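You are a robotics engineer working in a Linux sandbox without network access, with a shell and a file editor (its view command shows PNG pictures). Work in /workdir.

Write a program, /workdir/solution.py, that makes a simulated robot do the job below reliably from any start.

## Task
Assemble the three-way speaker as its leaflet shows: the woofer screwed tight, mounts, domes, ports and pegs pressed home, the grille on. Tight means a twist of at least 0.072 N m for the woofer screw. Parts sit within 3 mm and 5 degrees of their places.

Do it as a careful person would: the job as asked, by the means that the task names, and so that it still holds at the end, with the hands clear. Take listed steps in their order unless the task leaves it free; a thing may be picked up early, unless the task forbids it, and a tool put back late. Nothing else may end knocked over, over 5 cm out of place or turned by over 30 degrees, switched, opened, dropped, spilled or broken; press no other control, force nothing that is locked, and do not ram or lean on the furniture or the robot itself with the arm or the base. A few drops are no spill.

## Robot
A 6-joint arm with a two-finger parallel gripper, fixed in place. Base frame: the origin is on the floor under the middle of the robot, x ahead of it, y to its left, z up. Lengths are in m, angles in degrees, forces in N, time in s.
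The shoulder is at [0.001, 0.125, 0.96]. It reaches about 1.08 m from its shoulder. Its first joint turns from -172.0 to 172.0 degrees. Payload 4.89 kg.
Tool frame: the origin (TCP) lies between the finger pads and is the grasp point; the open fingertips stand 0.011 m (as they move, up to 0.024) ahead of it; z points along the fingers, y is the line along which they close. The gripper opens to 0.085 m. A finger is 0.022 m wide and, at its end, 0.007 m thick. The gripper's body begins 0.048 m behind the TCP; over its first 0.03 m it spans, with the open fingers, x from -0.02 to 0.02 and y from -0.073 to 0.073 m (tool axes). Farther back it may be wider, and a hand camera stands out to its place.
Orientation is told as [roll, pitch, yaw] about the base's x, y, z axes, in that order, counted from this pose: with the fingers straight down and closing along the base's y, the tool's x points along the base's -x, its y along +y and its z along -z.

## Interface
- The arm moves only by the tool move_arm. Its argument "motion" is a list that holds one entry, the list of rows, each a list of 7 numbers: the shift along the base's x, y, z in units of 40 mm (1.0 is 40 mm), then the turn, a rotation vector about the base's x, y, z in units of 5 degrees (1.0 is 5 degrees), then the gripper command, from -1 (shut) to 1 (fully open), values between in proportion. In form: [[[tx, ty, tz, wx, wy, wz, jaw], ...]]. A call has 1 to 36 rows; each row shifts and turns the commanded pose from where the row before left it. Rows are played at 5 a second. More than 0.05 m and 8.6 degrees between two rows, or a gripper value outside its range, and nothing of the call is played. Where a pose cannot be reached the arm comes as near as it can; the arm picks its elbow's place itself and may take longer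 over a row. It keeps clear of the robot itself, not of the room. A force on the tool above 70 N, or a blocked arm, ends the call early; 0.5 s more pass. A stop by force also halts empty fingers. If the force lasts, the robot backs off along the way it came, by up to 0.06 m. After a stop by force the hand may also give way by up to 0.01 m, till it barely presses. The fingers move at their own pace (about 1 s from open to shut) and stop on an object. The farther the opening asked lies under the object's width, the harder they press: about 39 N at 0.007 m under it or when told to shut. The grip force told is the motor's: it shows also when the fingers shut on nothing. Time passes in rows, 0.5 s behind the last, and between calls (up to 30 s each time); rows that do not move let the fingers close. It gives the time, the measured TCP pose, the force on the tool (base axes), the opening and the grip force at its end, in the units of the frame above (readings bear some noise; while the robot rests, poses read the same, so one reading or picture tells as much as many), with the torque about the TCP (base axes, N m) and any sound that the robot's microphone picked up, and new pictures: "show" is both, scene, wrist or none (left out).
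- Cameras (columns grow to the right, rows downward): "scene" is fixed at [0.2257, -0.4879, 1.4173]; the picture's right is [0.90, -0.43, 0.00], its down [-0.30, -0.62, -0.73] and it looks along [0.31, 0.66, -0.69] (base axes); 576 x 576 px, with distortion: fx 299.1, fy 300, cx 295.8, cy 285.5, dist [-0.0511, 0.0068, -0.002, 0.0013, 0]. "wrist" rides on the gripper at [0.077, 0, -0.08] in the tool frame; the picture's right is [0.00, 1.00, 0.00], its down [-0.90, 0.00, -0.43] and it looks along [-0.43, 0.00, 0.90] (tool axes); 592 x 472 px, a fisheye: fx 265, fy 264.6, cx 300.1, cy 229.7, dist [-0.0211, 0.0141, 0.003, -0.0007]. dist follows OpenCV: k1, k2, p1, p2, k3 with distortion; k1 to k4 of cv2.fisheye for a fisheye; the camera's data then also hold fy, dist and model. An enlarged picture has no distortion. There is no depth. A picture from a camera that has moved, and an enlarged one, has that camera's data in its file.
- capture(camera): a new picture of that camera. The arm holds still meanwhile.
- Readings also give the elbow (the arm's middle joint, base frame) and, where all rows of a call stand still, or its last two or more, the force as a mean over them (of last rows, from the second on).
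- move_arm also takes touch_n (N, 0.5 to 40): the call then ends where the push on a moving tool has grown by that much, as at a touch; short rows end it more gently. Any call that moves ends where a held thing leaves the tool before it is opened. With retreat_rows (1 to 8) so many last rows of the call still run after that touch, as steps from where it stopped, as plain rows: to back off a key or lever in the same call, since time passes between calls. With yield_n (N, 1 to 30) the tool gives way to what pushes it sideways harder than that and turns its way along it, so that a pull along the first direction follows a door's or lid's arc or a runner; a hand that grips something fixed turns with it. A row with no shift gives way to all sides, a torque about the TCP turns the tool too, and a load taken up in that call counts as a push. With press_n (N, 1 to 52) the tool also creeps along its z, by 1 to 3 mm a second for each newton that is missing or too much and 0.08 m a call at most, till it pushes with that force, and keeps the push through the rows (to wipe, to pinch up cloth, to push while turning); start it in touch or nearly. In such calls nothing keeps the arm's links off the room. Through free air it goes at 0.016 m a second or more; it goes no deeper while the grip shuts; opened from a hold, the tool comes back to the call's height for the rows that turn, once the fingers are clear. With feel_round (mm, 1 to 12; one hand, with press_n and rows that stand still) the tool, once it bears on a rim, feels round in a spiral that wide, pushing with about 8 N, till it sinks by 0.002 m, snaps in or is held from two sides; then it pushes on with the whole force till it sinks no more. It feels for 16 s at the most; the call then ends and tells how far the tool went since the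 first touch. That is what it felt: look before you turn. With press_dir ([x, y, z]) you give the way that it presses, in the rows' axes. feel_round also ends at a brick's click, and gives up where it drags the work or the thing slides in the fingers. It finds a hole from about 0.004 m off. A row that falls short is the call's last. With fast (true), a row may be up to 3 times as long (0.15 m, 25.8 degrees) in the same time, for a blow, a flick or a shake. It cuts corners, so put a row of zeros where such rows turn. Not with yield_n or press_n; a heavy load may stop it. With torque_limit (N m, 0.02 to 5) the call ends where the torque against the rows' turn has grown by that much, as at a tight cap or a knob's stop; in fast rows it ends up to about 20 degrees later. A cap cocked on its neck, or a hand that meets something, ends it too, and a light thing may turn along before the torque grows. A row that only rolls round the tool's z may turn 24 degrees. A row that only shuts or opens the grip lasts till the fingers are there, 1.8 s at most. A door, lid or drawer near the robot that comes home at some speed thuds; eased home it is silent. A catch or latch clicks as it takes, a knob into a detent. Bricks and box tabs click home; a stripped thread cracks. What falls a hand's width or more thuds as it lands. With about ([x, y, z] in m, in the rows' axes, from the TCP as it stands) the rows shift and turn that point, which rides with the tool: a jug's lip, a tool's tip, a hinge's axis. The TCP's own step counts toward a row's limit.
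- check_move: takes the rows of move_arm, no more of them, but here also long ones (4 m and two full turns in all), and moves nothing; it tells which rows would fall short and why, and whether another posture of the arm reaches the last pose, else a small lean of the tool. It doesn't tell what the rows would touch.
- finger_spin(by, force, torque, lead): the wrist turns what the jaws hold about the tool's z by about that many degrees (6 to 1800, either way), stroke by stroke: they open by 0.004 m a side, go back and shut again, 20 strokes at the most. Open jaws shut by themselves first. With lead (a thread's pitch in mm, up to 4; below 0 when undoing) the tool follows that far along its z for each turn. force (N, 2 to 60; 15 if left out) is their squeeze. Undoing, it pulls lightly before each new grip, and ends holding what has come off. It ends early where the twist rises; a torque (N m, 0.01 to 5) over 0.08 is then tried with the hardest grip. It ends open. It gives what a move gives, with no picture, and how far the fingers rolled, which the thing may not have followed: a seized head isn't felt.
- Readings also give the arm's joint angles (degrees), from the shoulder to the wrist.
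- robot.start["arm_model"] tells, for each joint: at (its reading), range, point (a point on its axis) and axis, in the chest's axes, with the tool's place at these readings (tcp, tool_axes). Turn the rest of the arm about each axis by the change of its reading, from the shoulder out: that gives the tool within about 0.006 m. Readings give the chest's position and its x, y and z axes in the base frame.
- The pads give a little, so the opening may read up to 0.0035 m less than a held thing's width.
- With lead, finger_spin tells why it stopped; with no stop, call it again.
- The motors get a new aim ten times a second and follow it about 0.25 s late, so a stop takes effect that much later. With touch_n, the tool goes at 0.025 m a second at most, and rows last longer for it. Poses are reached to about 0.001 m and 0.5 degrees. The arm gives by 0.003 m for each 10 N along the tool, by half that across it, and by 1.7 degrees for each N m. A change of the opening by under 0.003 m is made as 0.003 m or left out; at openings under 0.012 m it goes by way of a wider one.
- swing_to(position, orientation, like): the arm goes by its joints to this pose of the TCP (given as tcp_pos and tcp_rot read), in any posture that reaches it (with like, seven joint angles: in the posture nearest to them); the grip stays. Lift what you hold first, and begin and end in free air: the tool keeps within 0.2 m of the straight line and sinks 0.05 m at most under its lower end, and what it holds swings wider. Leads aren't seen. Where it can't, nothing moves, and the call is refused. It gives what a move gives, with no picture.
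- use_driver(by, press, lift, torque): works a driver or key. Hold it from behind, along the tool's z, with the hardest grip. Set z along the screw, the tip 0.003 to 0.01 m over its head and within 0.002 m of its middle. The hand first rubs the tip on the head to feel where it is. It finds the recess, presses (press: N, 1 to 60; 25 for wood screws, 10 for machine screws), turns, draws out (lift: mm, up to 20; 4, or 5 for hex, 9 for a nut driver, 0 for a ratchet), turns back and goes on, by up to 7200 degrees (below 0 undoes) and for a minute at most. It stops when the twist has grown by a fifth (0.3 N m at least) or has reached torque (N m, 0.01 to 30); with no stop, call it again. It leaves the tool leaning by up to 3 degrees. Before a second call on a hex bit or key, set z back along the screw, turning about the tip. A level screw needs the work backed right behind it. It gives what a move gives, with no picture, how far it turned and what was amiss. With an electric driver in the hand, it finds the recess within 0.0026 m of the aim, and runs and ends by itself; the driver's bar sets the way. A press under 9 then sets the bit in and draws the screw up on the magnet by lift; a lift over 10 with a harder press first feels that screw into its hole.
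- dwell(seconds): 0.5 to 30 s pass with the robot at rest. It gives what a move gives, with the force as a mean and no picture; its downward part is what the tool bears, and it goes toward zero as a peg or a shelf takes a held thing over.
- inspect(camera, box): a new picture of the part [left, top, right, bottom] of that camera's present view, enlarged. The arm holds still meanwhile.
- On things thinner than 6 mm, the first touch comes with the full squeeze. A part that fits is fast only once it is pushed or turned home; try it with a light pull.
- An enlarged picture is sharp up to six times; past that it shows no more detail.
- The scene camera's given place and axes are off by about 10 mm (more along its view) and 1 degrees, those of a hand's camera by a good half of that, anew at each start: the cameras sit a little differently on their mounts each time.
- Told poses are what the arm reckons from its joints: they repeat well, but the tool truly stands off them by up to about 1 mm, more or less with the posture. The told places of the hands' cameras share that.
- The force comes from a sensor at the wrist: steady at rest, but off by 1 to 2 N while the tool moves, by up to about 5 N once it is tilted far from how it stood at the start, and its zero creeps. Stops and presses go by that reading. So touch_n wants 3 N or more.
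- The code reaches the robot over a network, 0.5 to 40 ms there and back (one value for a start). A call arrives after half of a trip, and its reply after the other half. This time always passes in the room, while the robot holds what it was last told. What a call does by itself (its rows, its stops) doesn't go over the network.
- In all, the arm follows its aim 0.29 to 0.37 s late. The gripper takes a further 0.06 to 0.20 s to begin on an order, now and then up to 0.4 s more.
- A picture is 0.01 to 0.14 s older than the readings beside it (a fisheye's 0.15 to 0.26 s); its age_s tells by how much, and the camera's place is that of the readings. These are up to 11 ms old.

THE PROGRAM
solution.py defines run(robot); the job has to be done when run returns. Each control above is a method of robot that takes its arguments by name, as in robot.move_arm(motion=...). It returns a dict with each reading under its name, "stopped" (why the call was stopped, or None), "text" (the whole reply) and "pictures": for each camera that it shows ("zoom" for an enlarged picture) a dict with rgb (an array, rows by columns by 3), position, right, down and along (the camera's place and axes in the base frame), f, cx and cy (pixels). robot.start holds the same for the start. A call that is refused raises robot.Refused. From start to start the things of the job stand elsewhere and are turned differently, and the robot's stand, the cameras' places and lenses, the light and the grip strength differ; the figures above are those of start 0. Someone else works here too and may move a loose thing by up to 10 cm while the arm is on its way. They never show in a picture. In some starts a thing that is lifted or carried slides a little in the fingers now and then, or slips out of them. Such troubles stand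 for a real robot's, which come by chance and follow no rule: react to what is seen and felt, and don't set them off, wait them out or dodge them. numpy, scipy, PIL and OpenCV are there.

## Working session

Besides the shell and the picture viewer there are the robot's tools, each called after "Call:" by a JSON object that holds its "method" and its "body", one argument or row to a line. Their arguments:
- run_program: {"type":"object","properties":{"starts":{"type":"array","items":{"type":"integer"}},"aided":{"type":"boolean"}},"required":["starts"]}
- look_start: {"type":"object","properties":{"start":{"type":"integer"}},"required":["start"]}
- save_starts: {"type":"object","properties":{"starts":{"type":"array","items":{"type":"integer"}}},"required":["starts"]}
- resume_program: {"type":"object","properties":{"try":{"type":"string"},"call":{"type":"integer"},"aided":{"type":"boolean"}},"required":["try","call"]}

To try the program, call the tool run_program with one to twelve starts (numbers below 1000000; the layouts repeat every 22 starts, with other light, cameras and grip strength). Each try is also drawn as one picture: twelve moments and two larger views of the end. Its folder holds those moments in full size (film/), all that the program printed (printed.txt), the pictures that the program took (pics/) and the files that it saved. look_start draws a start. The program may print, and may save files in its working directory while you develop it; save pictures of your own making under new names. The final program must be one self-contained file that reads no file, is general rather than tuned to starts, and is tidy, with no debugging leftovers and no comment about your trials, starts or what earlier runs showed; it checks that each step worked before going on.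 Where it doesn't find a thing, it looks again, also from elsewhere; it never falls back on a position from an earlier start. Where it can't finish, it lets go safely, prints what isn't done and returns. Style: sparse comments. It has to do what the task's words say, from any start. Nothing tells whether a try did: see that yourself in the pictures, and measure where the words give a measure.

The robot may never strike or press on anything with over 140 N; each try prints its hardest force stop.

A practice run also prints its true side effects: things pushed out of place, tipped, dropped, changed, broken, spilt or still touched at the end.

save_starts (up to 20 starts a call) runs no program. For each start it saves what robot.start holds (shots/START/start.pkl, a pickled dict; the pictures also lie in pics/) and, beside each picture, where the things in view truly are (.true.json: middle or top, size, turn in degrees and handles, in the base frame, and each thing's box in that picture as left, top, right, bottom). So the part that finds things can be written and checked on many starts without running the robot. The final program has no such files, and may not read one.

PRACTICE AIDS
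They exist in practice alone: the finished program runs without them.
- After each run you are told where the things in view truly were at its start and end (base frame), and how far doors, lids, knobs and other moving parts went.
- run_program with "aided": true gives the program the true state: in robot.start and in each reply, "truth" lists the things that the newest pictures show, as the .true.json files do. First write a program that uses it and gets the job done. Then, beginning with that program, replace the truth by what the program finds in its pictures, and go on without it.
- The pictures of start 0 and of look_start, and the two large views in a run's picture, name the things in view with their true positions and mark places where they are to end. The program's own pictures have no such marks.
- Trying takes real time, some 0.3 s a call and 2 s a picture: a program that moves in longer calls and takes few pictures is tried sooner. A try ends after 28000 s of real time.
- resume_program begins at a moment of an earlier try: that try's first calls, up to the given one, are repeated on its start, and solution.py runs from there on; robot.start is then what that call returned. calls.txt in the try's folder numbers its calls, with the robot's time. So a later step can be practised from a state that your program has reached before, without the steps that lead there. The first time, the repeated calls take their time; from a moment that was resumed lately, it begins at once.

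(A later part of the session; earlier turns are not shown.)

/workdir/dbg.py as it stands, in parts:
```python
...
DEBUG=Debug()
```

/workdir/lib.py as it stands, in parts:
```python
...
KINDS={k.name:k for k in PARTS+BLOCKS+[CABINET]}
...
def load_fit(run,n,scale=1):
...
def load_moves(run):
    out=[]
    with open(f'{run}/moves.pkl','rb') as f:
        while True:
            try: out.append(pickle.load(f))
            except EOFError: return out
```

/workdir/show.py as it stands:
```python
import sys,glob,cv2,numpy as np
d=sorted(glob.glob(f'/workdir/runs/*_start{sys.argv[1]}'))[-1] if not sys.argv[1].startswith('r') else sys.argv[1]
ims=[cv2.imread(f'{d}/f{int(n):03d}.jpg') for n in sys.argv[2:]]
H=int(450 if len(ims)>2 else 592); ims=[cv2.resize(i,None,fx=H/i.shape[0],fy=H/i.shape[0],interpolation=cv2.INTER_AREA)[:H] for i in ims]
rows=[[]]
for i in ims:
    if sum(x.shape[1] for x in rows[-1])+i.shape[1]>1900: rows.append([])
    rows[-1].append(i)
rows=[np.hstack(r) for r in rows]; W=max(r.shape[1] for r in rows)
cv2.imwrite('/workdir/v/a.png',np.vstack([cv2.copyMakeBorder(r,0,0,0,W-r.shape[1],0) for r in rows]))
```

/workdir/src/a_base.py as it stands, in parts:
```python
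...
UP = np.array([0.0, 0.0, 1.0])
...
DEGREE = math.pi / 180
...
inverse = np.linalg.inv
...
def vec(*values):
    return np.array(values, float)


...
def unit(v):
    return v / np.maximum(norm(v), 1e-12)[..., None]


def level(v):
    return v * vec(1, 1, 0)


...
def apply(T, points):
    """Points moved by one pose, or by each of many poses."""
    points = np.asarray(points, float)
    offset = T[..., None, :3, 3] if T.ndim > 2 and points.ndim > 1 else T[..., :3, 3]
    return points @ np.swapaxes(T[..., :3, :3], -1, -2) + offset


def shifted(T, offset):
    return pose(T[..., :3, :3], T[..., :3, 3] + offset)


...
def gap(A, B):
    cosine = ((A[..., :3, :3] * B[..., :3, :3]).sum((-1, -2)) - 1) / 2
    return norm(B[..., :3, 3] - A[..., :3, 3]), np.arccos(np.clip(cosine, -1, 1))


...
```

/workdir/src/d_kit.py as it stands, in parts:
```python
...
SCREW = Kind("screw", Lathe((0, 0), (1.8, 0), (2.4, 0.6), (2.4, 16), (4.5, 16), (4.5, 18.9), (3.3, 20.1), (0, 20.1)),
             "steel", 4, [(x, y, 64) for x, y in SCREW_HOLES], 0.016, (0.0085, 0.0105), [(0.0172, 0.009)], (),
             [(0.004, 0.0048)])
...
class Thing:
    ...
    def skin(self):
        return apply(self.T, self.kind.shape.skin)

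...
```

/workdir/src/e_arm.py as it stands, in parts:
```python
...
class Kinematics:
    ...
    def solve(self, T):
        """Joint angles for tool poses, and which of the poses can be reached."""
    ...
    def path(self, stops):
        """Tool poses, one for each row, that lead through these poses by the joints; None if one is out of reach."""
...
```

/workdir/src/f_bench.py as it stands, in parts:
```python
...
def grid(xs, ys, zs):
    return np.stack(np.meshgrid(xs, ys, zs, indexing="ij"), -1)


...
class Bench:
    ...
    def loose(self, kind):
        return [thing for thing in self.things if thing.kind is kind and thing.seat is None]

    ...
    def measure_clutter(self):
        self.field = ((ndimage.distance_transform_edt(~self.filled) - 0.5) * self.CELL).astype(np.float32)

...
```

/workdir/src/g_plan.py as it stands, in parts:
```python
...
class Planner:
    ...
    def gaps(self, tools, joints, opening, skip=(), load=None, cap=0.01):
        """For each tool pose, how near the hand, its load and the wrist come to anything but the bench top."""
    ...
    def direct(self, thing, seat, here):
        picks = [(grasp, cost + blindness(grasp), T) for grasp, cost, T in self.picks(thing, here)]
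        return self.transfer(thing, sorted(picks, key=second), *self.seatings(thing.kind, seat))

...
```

```bash
cd /workdir; python3 show.py 23 35 36 37 38 39 40 41 42 43 44 45 46; grep cand runs/030_start23/log.txt | awk '$1>300' | cut -c1-120; sed -n 165,227p runs/030_start23/calls.txt | tr '\n' ';'
```

```text
 343.4   387    cand screw [861. 279. 723.] 0.64 0.57 0.63 0.98
 343.4   387    cand screw [985. 186. 723.] 0.53 0.43 0.93 0.76
 377.6   409    cand screw [987. 190. 723.] 0.74 0.4 0.97 0.64
 420.1   439    cand screw [989. 193. 723.] 0.74 0.37 0.97 0.68
 462.3   464    cand screw [991. 198. 723.] 0.72 0.46 0.97 0.7
 462.3   464    cand screw [1000.  192.  723.] 0.3 0.25 0.94 0.49
165 313.2 s move_arm;166 313.2 s inspect;167 313.4 s inspect;168 316.4 s move_arm;169 316.4 s inspect;170 316.6 s inspect;171 320.1 s move_arm;172 325.8 s move_arm;173 330.1 s move_arm;174 334.4 s move_arm;175 335.7 s move_arm;176 341.1 s move_arm;177 343.4 s move_arm;178 343.4 s inspect;179 343.4 s capture;180 346.7 s move_arm;181 346.7 s inspect;182 346.9 s inspect;183 350.4 s move_arm;184 350.4 s inspect;185 350.6 s inspect;186 354.5 s move_arm;187 361.4 s move_arm;188 365.7 s move_arm;189 368.0 s move_arm;190 369.3 s move_arm;191 375.5 s move_arm;192 377.6 s move_arm;193 377.6 s inspect;194 377.6 s capture;195 382.6 s move_arm;196 382.6 s inspect;197 382.8 s inspect;198 391.0 s move_arm;199 392.7 s move_arm;200 392.7 s inspect;201 392.9 s inspect;202 396.8 s move_arm;203 403.9 s move_arm;204 408.2 s move_arm;205 410.5 s move_arm;206 411.8 s move_arm;207 417.9 s move_arm;208 420.1 s move_arm;209 420.1 s inspect;210 420.1 s capture;211 423.9 s move_arm;212 423.9 s inspect;213 424.1 s inspect;214 432.3 s move_arm;215 435.0 s move_arm;216 435.1 s inspect;217 435.3 s inspect;218 439.2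 s move_arm;219 446.2 s move_arm;220 450.4 s move_arm;221 452.8 s move_arm;222 454.1 s move_arm;223 460.2 s move_arm;224 462.3 s move_arm;225 462.4 s inspect;226 462.4 s capture;227 466.3 s move_arm;
```

View /workdir/v/a.png

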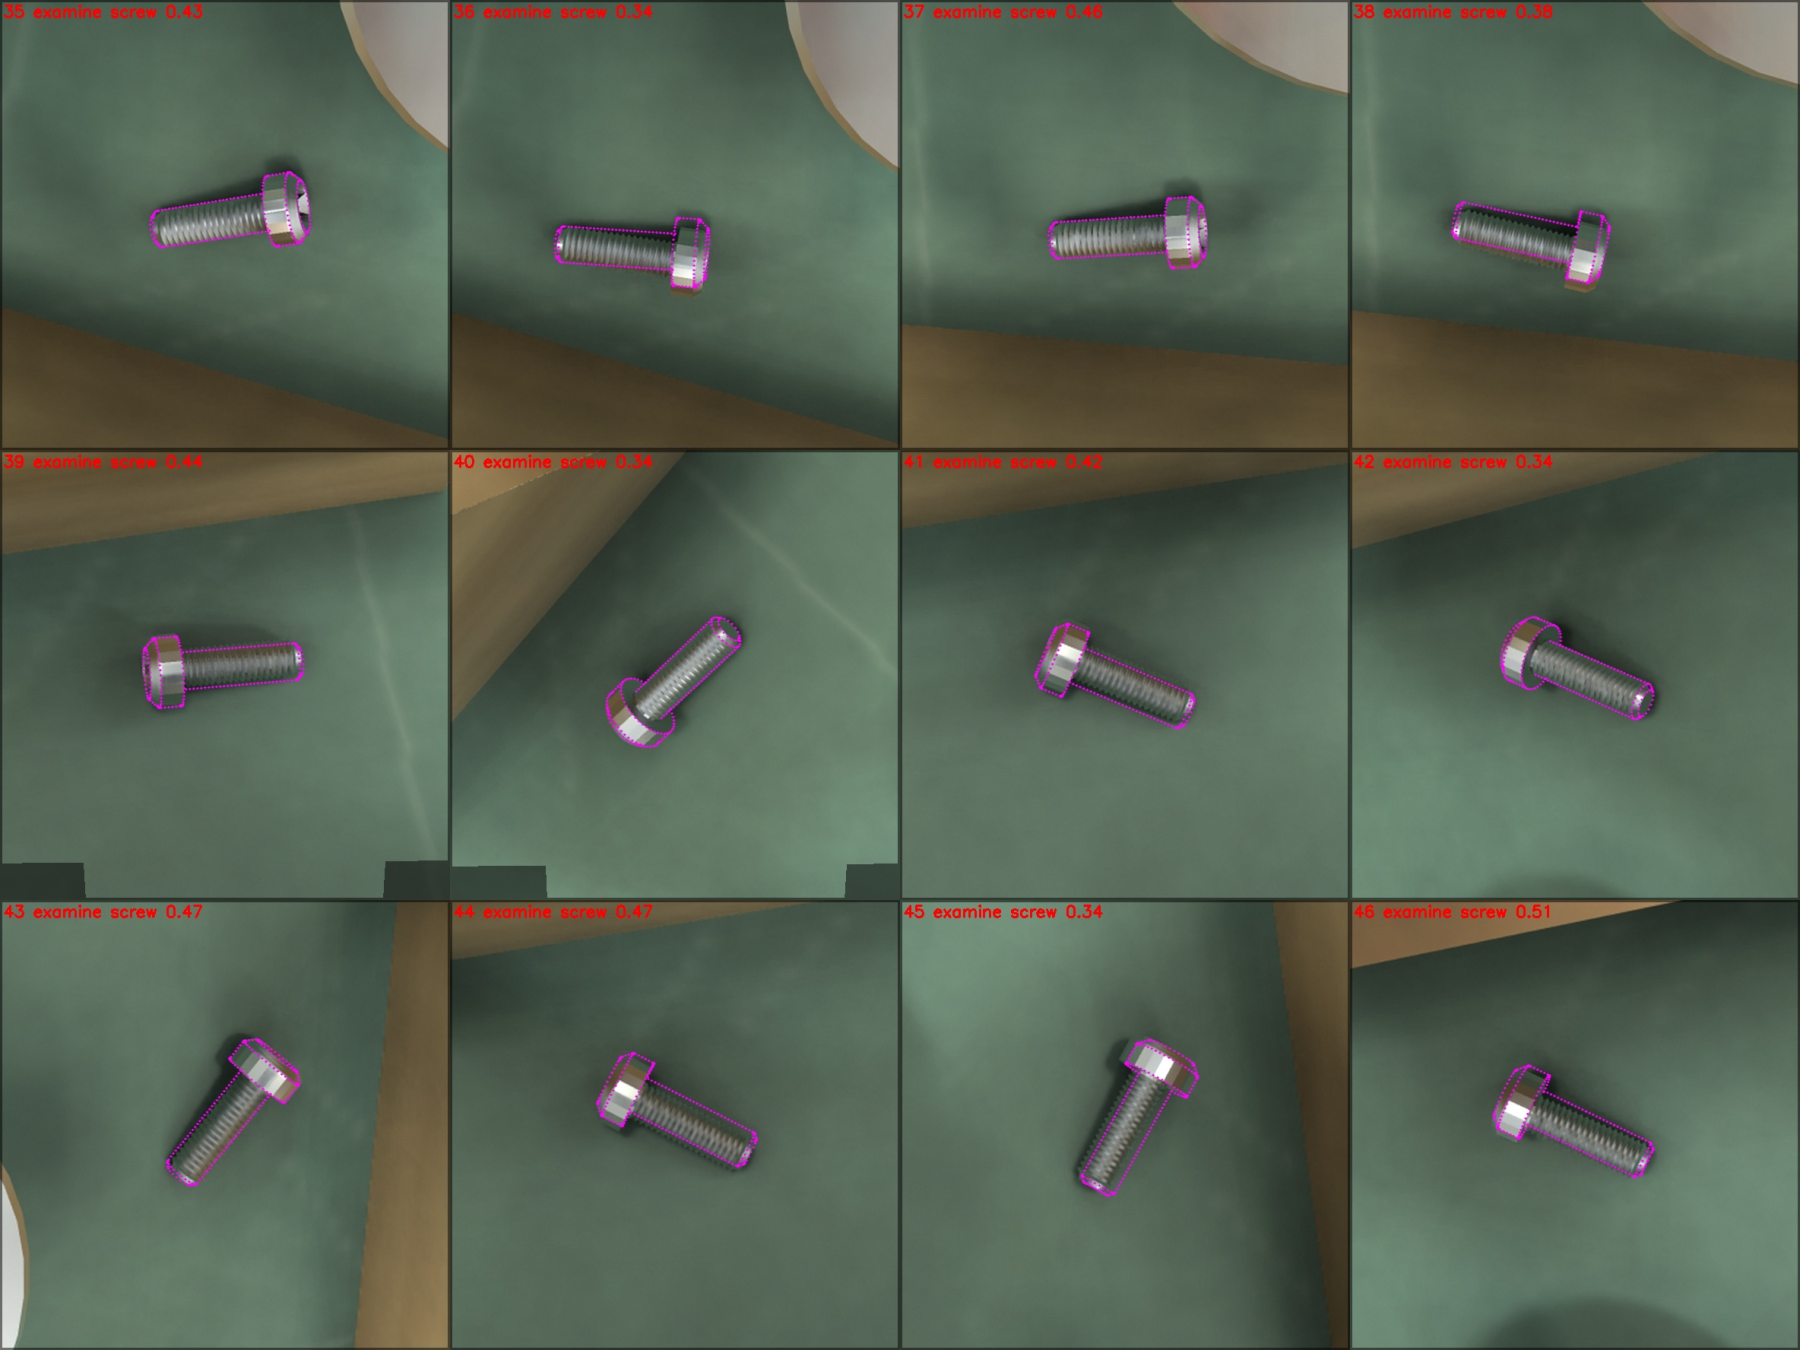

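```bash
cd /workdir; cat >> lib.py <<'E'
def load_state(run,nn):
    s=pickle.load(open(f'/workdir/runs/{run}/state{nn:02d}.pkl','rb')); kin=Kinematics(pickle.load(open(f'/workdir/runs/{run}/start.pkl','rb')))
    b=object.__new__(Bench); b.things=[Thing(KINDS[n],T,seat) for n,T,seat in s['things']]
    b.cabinet=b.things[0]; b.base=kin.base; b.top=s['top']; b.frame=s['frame']; b.depth=s['depth']; b.refuted=[]; b.origin=vec(-b.SPAN,-0.06,0)
    b.voxels=grid(*(np.arange(lo,hi,b.CELL) for lo,hi in zip(b.origin,(b.SPAN,b.depth+0.03,b.TALLEST+0.06))))
    b.filled=np.unpackbits(s['bits'])[:np.prod(s['shape'])].reshape(s['shape']).astype(bool); b.measure_clutter()
    return b,kin,Planner(kin,b)
E
cat > t46.py <<'E'
from lib import *
b,kin,P=load_state('030_start22',16); M=load_moves('runs/030_start22')
A=[m for m in M if m['t']<302][-1]['T']
t=b.loose(SCREW)[0]; t.T=load_fit('runs/030_start22',43)[0]['T']
seat=np.array(SCREW.seats[3])/1000
plan=P.direct(t,seat,A); g,_,st=plan[0]; print(DEBUG.__class__.plan.__name__, gap(A,st@g.G))
B=shifted(plan[2]@g.G,UP*(.0075+.018)); load=apply(inverse(g.G),SCREW.shape.skin[::2])
print(kin.solve(np.array([A,B]))[0]/DEGREE, kin.solve(np.array([A,B]))[1])
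print(P.gaps(np.array([A,B]),kin.solve(np.array([A,B]))[0],.009,[t],load,cap=.035))
def raised(T, height, pull): return shifted(T, UP * max(height - T[2, 3], 0) + pull * unit(level(b.base - T[:3, 3])))
for h in b.top+vec(.1,.14,.18,.23,.29,.36,.44):
  for pull in (0,.06,.14,.25):
    way=[A, raised(A, min(h, A[2, 3] + 0.04), 0), raised(A, h, pull), raised(B, h, pull),raised(B, min(h, B[2, 3] + 0.04), 0), B]
    p=kin.path(way)
    if p is None: print(round(h-b.top,2),pull,'unreach',kin.solve(np.array(way))[1]); continue
    ga=np.minimum(*P.gaps(p,kin.solve(p)[0],.009,[t],load,cap=.035)); print(round(h-b.top,2),pull,(ga*1000).astype(int))
E
python3 t46.py;  python3 show.py 36 119 120 122 124 126 128 130 158 159 161 163 167
```

```text
plan (np.float64(0.05838235637773758), np.float64(3.140253200928919))
[[ 16.754   45.2275 123.8422 220.3893  79.3854 171.7668]
 [ 15.4154  73.8638  16.4386  69.4908  58.0738  54.293 ]] [False  True]
(array([0.035 , 0.0202]), array([0.0605, 0.0999]))
0.1 0 unreach [False False False  True  True  True]
0.1 0.06 unreach [False False  True  True  True  True]
0.1 0.14 unreach [False False  True  True  True  True]
0.1 0.25 unreach [False False False  True  True  True]
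0.14 0 unreach [False False False  True  True  True]
0.14 0.06 unreach [False False  True  True  True  True]
0.14 0.14 unreach [False False  True  True  True  True]
0.14 0.25 unreach [False False False  True  True  True]
0.18 0 unreach [False False False False False  True]
0.18 0.06 unreach [False False  True  True False  True]
0.18 0.14 unreach [False False  True  True False  True]
0.18 0.25 unreach [False False False  True False  True]
0.23 0 unreach [False False False False False  True]
0.23 0.06 unreach [False False  True  True False  True]
0.23 0.14 unreach [False False  True  True False  True]
0.23 0.25 unreach [False False False  True False  True]
0.29 0 unreach [False False False False False  True]
0.29 0.06 unreach [False False  True  True False  True]
0.29 0.14 unreach [False False  True  True False  True]
0.29 0.25 unreach [False False False  True False  True]
0.36 0 unreach [False False False False False  True]
0.36 0.06 unreach [False False  True False False  True]
0.36 0.14 unreach [False False  True  True False  True]
0.36 0.25 unreach [False False False  True False  True]
0.44 0 unreach [False False False False False  True]
0.44 0.06 unreach [False False  True False False  True]
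0.44 0.14 unreach [False False  True  True False  True]
0.44 0.25 unreach [False False False  True False  True]
```

View /workdir/v/a.png

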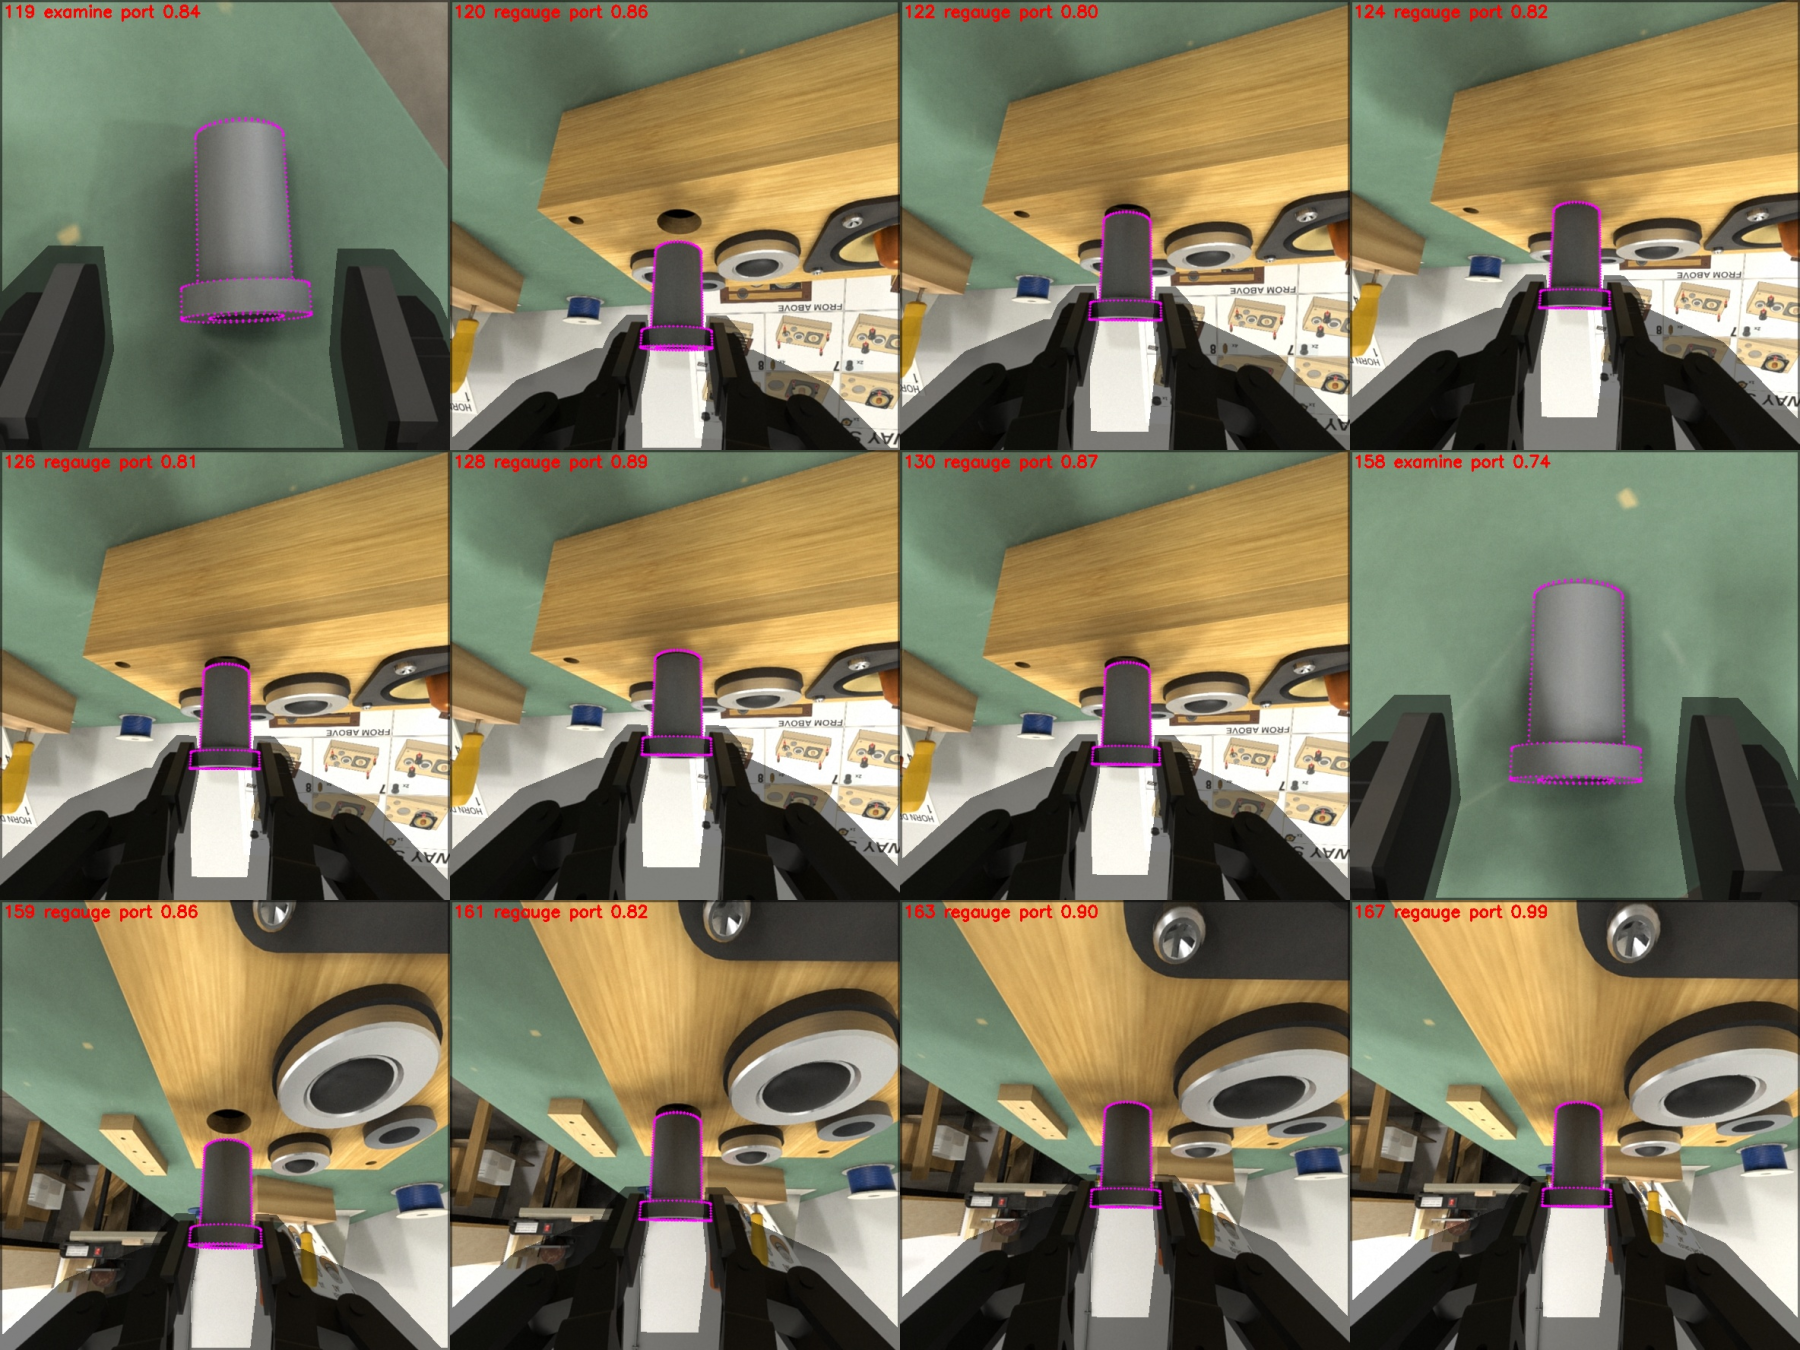

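```bash
cd /workdir; cat > t47.py <<'E'
from lib import *
for run in sys.argv[1:]:
    kin=Kinematics(pickle.load(open(f'{run}/start.pkl','rb')))
    for m in load_moves(run):
        s,a=gap(m['T'],m['chain'][-1])
        if not m['stop'] and 'press_n' not in m['guards'] and (s>.003 or a>.03):
            print(run,m['t'],len(m['chain']),round(s*1000,1),round(a/DEGREE,1),m['q'],'want',(kin.solve(m['chain'][-1])[0]/DEGREE).round(1))
            print((kin.solve(m['chain'])[0]/DEGREE).round().astype(int)[::2])
E
python3 t47.py runs/030_start*; python3 -c "
import pickle; s=pickle.load(open('runs/030_start22/start.pkl','rb')); print(s['arm_model']['range'])"; cut -c1-165 runs/030_start26/log.txt | grep  "tighten\|floor\|stroke" | awk '{ if ($3=="stroke") printf "%s/%s@%s ", $4,$6,$7; else print "\n"$0}'; echo;  cut -c1-165 runs/030_start36/log.txt | grep  "tighten\|floor\|stroke" | awk '{ if ($3=="stroke") printf "%s/%s@%s ", $4,$6,$7; else print "\n"$0}'
```

```text
runs/030_start23 279.1 2 4.1 0.3 [6.8, 70.9, 0.0, 43.0, 132.7, 102.6, 33.3] want [  6.7  71.2  42.7 132.5 102.7  33.2]
[[  7  71  43 133 103  33]]
runs/030_start23 282.6 4 5.2 0.5 [6.8, 66.9, 0.0, 42.4, 128.0, 103.0, 33.1] want [  6.8  66.5  42.7 128.  102.7  33.2]
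[[  7  71  43 133 103  33]
 [  7  66  43 128 103  33]]
runs/030_start23 298.2 2 4.2 0.3 [7.9, 75.5, 0.0, 31.4, 119.5, 108.8, 56.0] want [  7.8  75.9  31.1 119.3 108.9  55.9]
[[  8  76  31 119 109  56]]
runs/030_start23 301.7 4 6.2 0.1 [7.8, 71.5, 0.0, 31.5, 115.6, 108.8, 55.9] want [  7.9  71.6  30.4 114.6 108.8  55.9]
[[  8  76  31 119 109  56]
 [  8  72  30 115 109  56]]
runs/030_start26 418.6 5 0.3 2.2 [20.1, 58.2, 0.0, 49.2, 107.5, 89.9, -169.6] want [  20.1   58.4   48.9  107.3   90.  -167.4]
[[  20   58   49  107   90 -144]
 [  20   58   49  107   90 -144]
 [  20   58   49  107   90 -167]]
runs/030_start26 519.6 13 0.1 4.8 [16.2, 65.4, 0.0, 35.0, 100.3, 89.9, -168.6] want [  16.2   65.4   35.   100.4   90.  -163.8]
[[  16   65   35  100   90   46]
 [  16   65   35  100   90   46]
 [  16   65   35  100   90    4]
 [  16   65   35  100   90  -38]
 [  16   65   35  100   90  -80]
 [  16   65   35  100   90 -122]
 [  16   65   35  100   90 -164]]
runs/030_start26 802.3 7 0.7 3.0 [21.6, 74.7, 0.0, 16.1, 90.1, 83.9, -93.9] want [ 21.6  73.6  18.5  92.   84.  -90.9]
[[ 23  69  30 104  89 -13]
 [ 23  69  30 105  89 -13]
 [ 22  70  27 101  85 -52]
 [ 22  74  18  92  84 -91]]
runs/030_start26 921.3 2 15.5 0.1 [24.3, 60.1, 0.0, 44.3, 104.4, 90.0, -76.2] want [ 24.3  59.5  43.2 102.7  90.  -76.2]
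[[ 24  60  44 104  90 -76]]
runs/030_start26 937.5 2 15.5 0.0 [24.2, 60.4, 0.0, 43.8, 104.0, 89.9, -76.3] want [ 24.2  59.6  42.9 102.4  89.9 -76.3]
[[ 24  60  44 104  90 -76]]
runs/030_start26 945.0 2 16.5 0.1 [24.2, 60.3, 0.0, 43.9, 104.0, 89.9, -76.3] want [ 24.3  59.3  43.4 102.7  90.  -76.2]
[[ 24  60  44 104  90 -76]]
runs/030_start26 952.5 2 15.5 0.1 [24.2, 60.3, 0.0, 43.9, 104.1, 90.0, -76.3] want [ 24.2  59.7  42.8 102.3  89.9 -76.3]
[[ 24  60  44 104  90 -76]]
runs/030_start26 959.9 2 16.4 0.2 [24.2, 60.3, 0.0, 43.9, 104.0, 89.9, -76.3] want [ 24.3  59.4  43.4 102.7  90.  -76.2]
[[ 24  60  44 104  90 -76]]
runs/030_start26 967.4 2 16.1 0.3 [24.2, 60.0, 0.0, 44.6, 104.7, 89.9, -76.3] want [ 24.3  59.4  43.4 102.7  90.  -76.2]
[[ 24  60  44 104  90 -76]]
runs/030_start36 449.0 11 0.2 2.7 [17.8, 48.4, 0.0, 68.3, 116.8, 90.0, -172.4] want [  17.8   48.4   68.3  116.7   90.  -169.7]
[[  18   48   68  117   90   -6]
 [  18   48   68  117   90   -6]
 [  18   48   68  117   90  -47]
 [  18   48   68  117   90  -88]
 [  18   48   68  117   90 -129]
 [  18   48   68  117   90 -170]]
runs/030_start36 556.5 12 0.4 2.1 [22.9, 46.0, 0.0, 72.8, 118.8, 90.2, -166.7] want [  22.9   46.    73.   118.9   90.  -164.6]
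[[  23   46   73  119   90   28]
 [  23   46   73  119   90   28]
 [  23   46   73  119   90  -15]
 [  23   46   73  119   90  -57]
 [  23   46   73  119   90 -100]
 [  23   46   73  119   90 -143]]
runs/030_start36 662.2 11 0.9 2.0 [20.5, 37.5, 0.0, 88.5, 125.7, 89.9, -169.0] want [  20.5   37.5   88.7  126.2   90.  -167. ]
[[  21   38   88  126   90   11]
 [  21   37   89  126   90   11]
 [  21   37   89  126   90  -34]
 [  21   37   89  126   90  -78]
 [  21   37   89  126   90 -123]
 [  21   37   89  126   90 -167]]
runs/030_start36 829.2 2 15.2 0.2 [13.2, 46.1, 0.0, 72.6, 118.7, 90.1, -152.1] want [  13.3   45.    72.3  117.4   90.2 -152. ]
[[  13   46   73  119   90 -152]]
runs/030_start36 935.7 2 15.7 0.2 [8.4, 49.6, 0.0, 64.5, 114.1, 89.8, -111.9] want [   8.4   48.5   64.   112.7   90.  -111.9]
[[   8   49   65  114   90 -112]]
runs/030_start36 943.0 2 15.7 0.1 [8.4, 49.6, 0.0, 64.5, 114.1, 89.8, -111.9] want [   8.4   48.6   63.8  112.4   89.9 -111.8]
[[   8   50   65  114   90 -112]]
runs/030_start36 1145.3 10 3.5 0.4 [11.6, 49.2, 0.0, 77.8, 156.2, 95.8, 9.5] want [ 11.6  49.5  77.7 156.   95.9   9.8]
[[ 12  49  78 155  96  10]
 [ 12  49  78 155  96  10]
 [ 12  49  78 155  96  10]
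 [ 12  49  78 156  96  10]
 [ 12  49  78 156  96  10]]
runs/030_start36 1148.1 3 3.7 0.5 [11.5, 46.0, 0.0, 76.8, 151.7, 95.5, 9.6] want [ 11.6  45.9  76.9 151.9  95.8   9.6]
[[ 12  49  78 156  96  10]
 [ 12  46  77 152  96  10]]
runs/030_start36 1158.1 2 15.6 0.5 [9.8, 60.5, 0.0, 41.0, 101.9, 90.4, 9.8] want [  9.9  59.5  40.8 101.2  90.6   9.8]
[[ 10  60  42 103  91  10]]
runs/030_start36 1166.1 2 15.7 0.6 [9.7, 60.0, 0.0, 42.0, 102.5, 90.1, 9.8] want [  9.6  58.8  42.2 102.1  89.9   9.6]
[[ 10  59  43 104  90  10]]
runs/030_start36 1167.2 3 5.5 0.7 [9.8, 59.0, 0.0, 38.4, 96.8, 90.0, 9.4] want [ 9.7 58.6 38.8 97.4 90.   9.6]
[[ 10  60  42 103  90  10]
 [ 10  59  39  97  90  10]]
runs/030_start36 1228.1 2 15.7 0.4 [25.5, 47.4, 0.0, 66.1, 113.4, 89.8, 25.6] want [ 25.5  46.3  65.8 112.5  89.9  25.6]
[[ 26  47  67 114  90  26]]
runs/030_start36 1236.0 2 15.6 0.3 [25.6, 47.3, 0.0, 66.4, 114.0, 90.1, 25.8] want [ 25.7  46.3  65.9 112.8  90.4  25.8]
[[ 26  47  67 115  90  26]]
runs/030_start36 1237.0 3 3.5 0.6 [25.4, 45.3, 0.0, 64.0, 109.0, 89.7, 25.1] want [ 25.6  45.1  64.  109.1  90.   25.5]
[[ 26  47  67 114  90  26]
 [ 26  45  64 109  90  26]]
runs/030_start36 1297.4 2 15.7 0.1 [21.6, 31.5, 0.0, 94.5, 126.2, 90.1, -83.4] want [ 21.6  30.4  93.8 124.5  90.1 -83.4]
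[[ 22  32  95 126  90 -83]]
runs/030_start36 1387.0 2 15.7 0.7 [3.8, 42.3, 0.0, 75.6, 118.3, 89.8, 33.7] want [  3.7  41.1  75.5 117.6  89.4  33.7]
[[  4  42  76 119  89  34]]
runs/030_start36 1395.0 2 15.6 0.5 [3.7, 42.4, 0.0, 75.3, 117.8, 89.6, 33.5] want [  3.8  41.3  75.  116.8  90.   33.7]
[[  4  42  76 119  90  34]]
runs/030_start36 1427.7 2 7.6 0.3 [14.8, 41.9, 0.0, 73.3, 115.4, 89.9, 59.5] want [ 14.8  41.5  72.8 114.4  90.   59.7]
[[ 15  42  74 116  90  60]]
[[-170.0, 170.0], [-95.0, 112.0], [0.0, 0.0], [2.0, 164.0], [-66.0, 273.0], [-170.0, 170.0], [-175.0, 175.0]]

 309.6   354 tighten: sweep 337.5 lean 0

 314.3   357 floor [-0.35 -0.21  0.21] [-0.1, 0.2, 0.3]
337/338@0.07 334/338@0.07 337/338@0.07 337/338@0.07 337/338@0.07 337/338@0.07 170/338@0.07 9/36@0.08 4/338@0.07 6/36@0.08 24/338@0.07 12/36@0.08 36/36@0.115 11/36@0.08 
 436.8   474 tighten: sweep 330 lean 0

 441.4   478 floor [0.07 0.63 0.65] [-0.1, 0.9, 0.5]
330/330@0.07 330/330@0.07 330/330@0.07 330/330@0.07 330/330@0.07 330/330@0.07 209/330@0.07 21/36@0.08 36/36@0.115 25/36@0.08 
 540.3   553 tighten: sweep 112.5 lean 19

 544.9   557 floor [0.55 0.11 0.35] [0.3, 0.7, 0.9]
113/112@0.07 112/112@0.07 112/112@0.07 113/112@0.07 113/112@0.07 113/112@0.07 113/112@0.07 112/112@0.07 113/112@0.07 113/112@0.07 113/112@0.07 113/112@0.07 112/112@0.07 112/112@0.07 36/36@0.08 112/112@0.07 112/112@0.07 113/112@0.07 113/112@0.07 113/112@0.07 3/36@0.08 36/36@0.115 10/36@0.08 
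 686.7   698 tighten: sweep 165 lean 6

 691.3   702 floor [-0.02  0.47  0.35] [0.4, 0.3, 1.0]
165/165@0.07 165/165@0.07 165/165@0.07 165/165@0.07 165/165@0.07 134/165@0.07 164/165@0.07 164/165@0.07 165/165@0.07 165/165@0.07 165/165@0.07 165/165@0.07 165/165@0.07 77/165@0.07 25/36@0.08 31/36@0.115 2/36@0.08 

 358.5   420 tighten: sweep 337.5 lean 0

 363.1   422 floor [ 0.05 -0.2  -0.09] [0.4, -0.6, 1.0]
337/338@0.07 337/338@0.07 337/338@0.07 337/338@0.07 337/338@0.07 338/338@0.07 163/338@0.07 18/36@0.08 36/36@0.115 13/36@0.08 
 467.6   530 tighten: sweep 330 lean 0

 472.1   533 floor [ 0.16  0.77 -0.01] [0.6, -0.1, 0.6]
330/330@0.07 330/330@0.07 330/330@0.07 330/330@0.07 330/330@0.07 330/330@0.07 193/330@0.07 25/36@0.08 36/36@0.115 0/36@0.08 
 576.5   620 tighten: sweep 337.5 lean 0

 581.1   624 floor [-0.03 -0.06 -0.  ] [0.2, -0.8, 0.9]
338/338@0.07 337/338@0.07 337/338@0.07 338/338@0.07 337/338@0.07 337/338@0.07 178/338@0.07 17/36@0.08 36/36@0.115 1/36@0.08 
 679.6   713 tighten: sweep 330 lean 0

 684.1   716 floor [-0.46  0.02  0.19] [-0.3, -0.2, 1.0]
330/330@0.07 330/330@0.07 330/330@0.07 330/330@0.07 330/330@0.07 330/330@0.07 193/330@0.07 24/36@0.08 36/36@0.115 1/36@0.08 
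```

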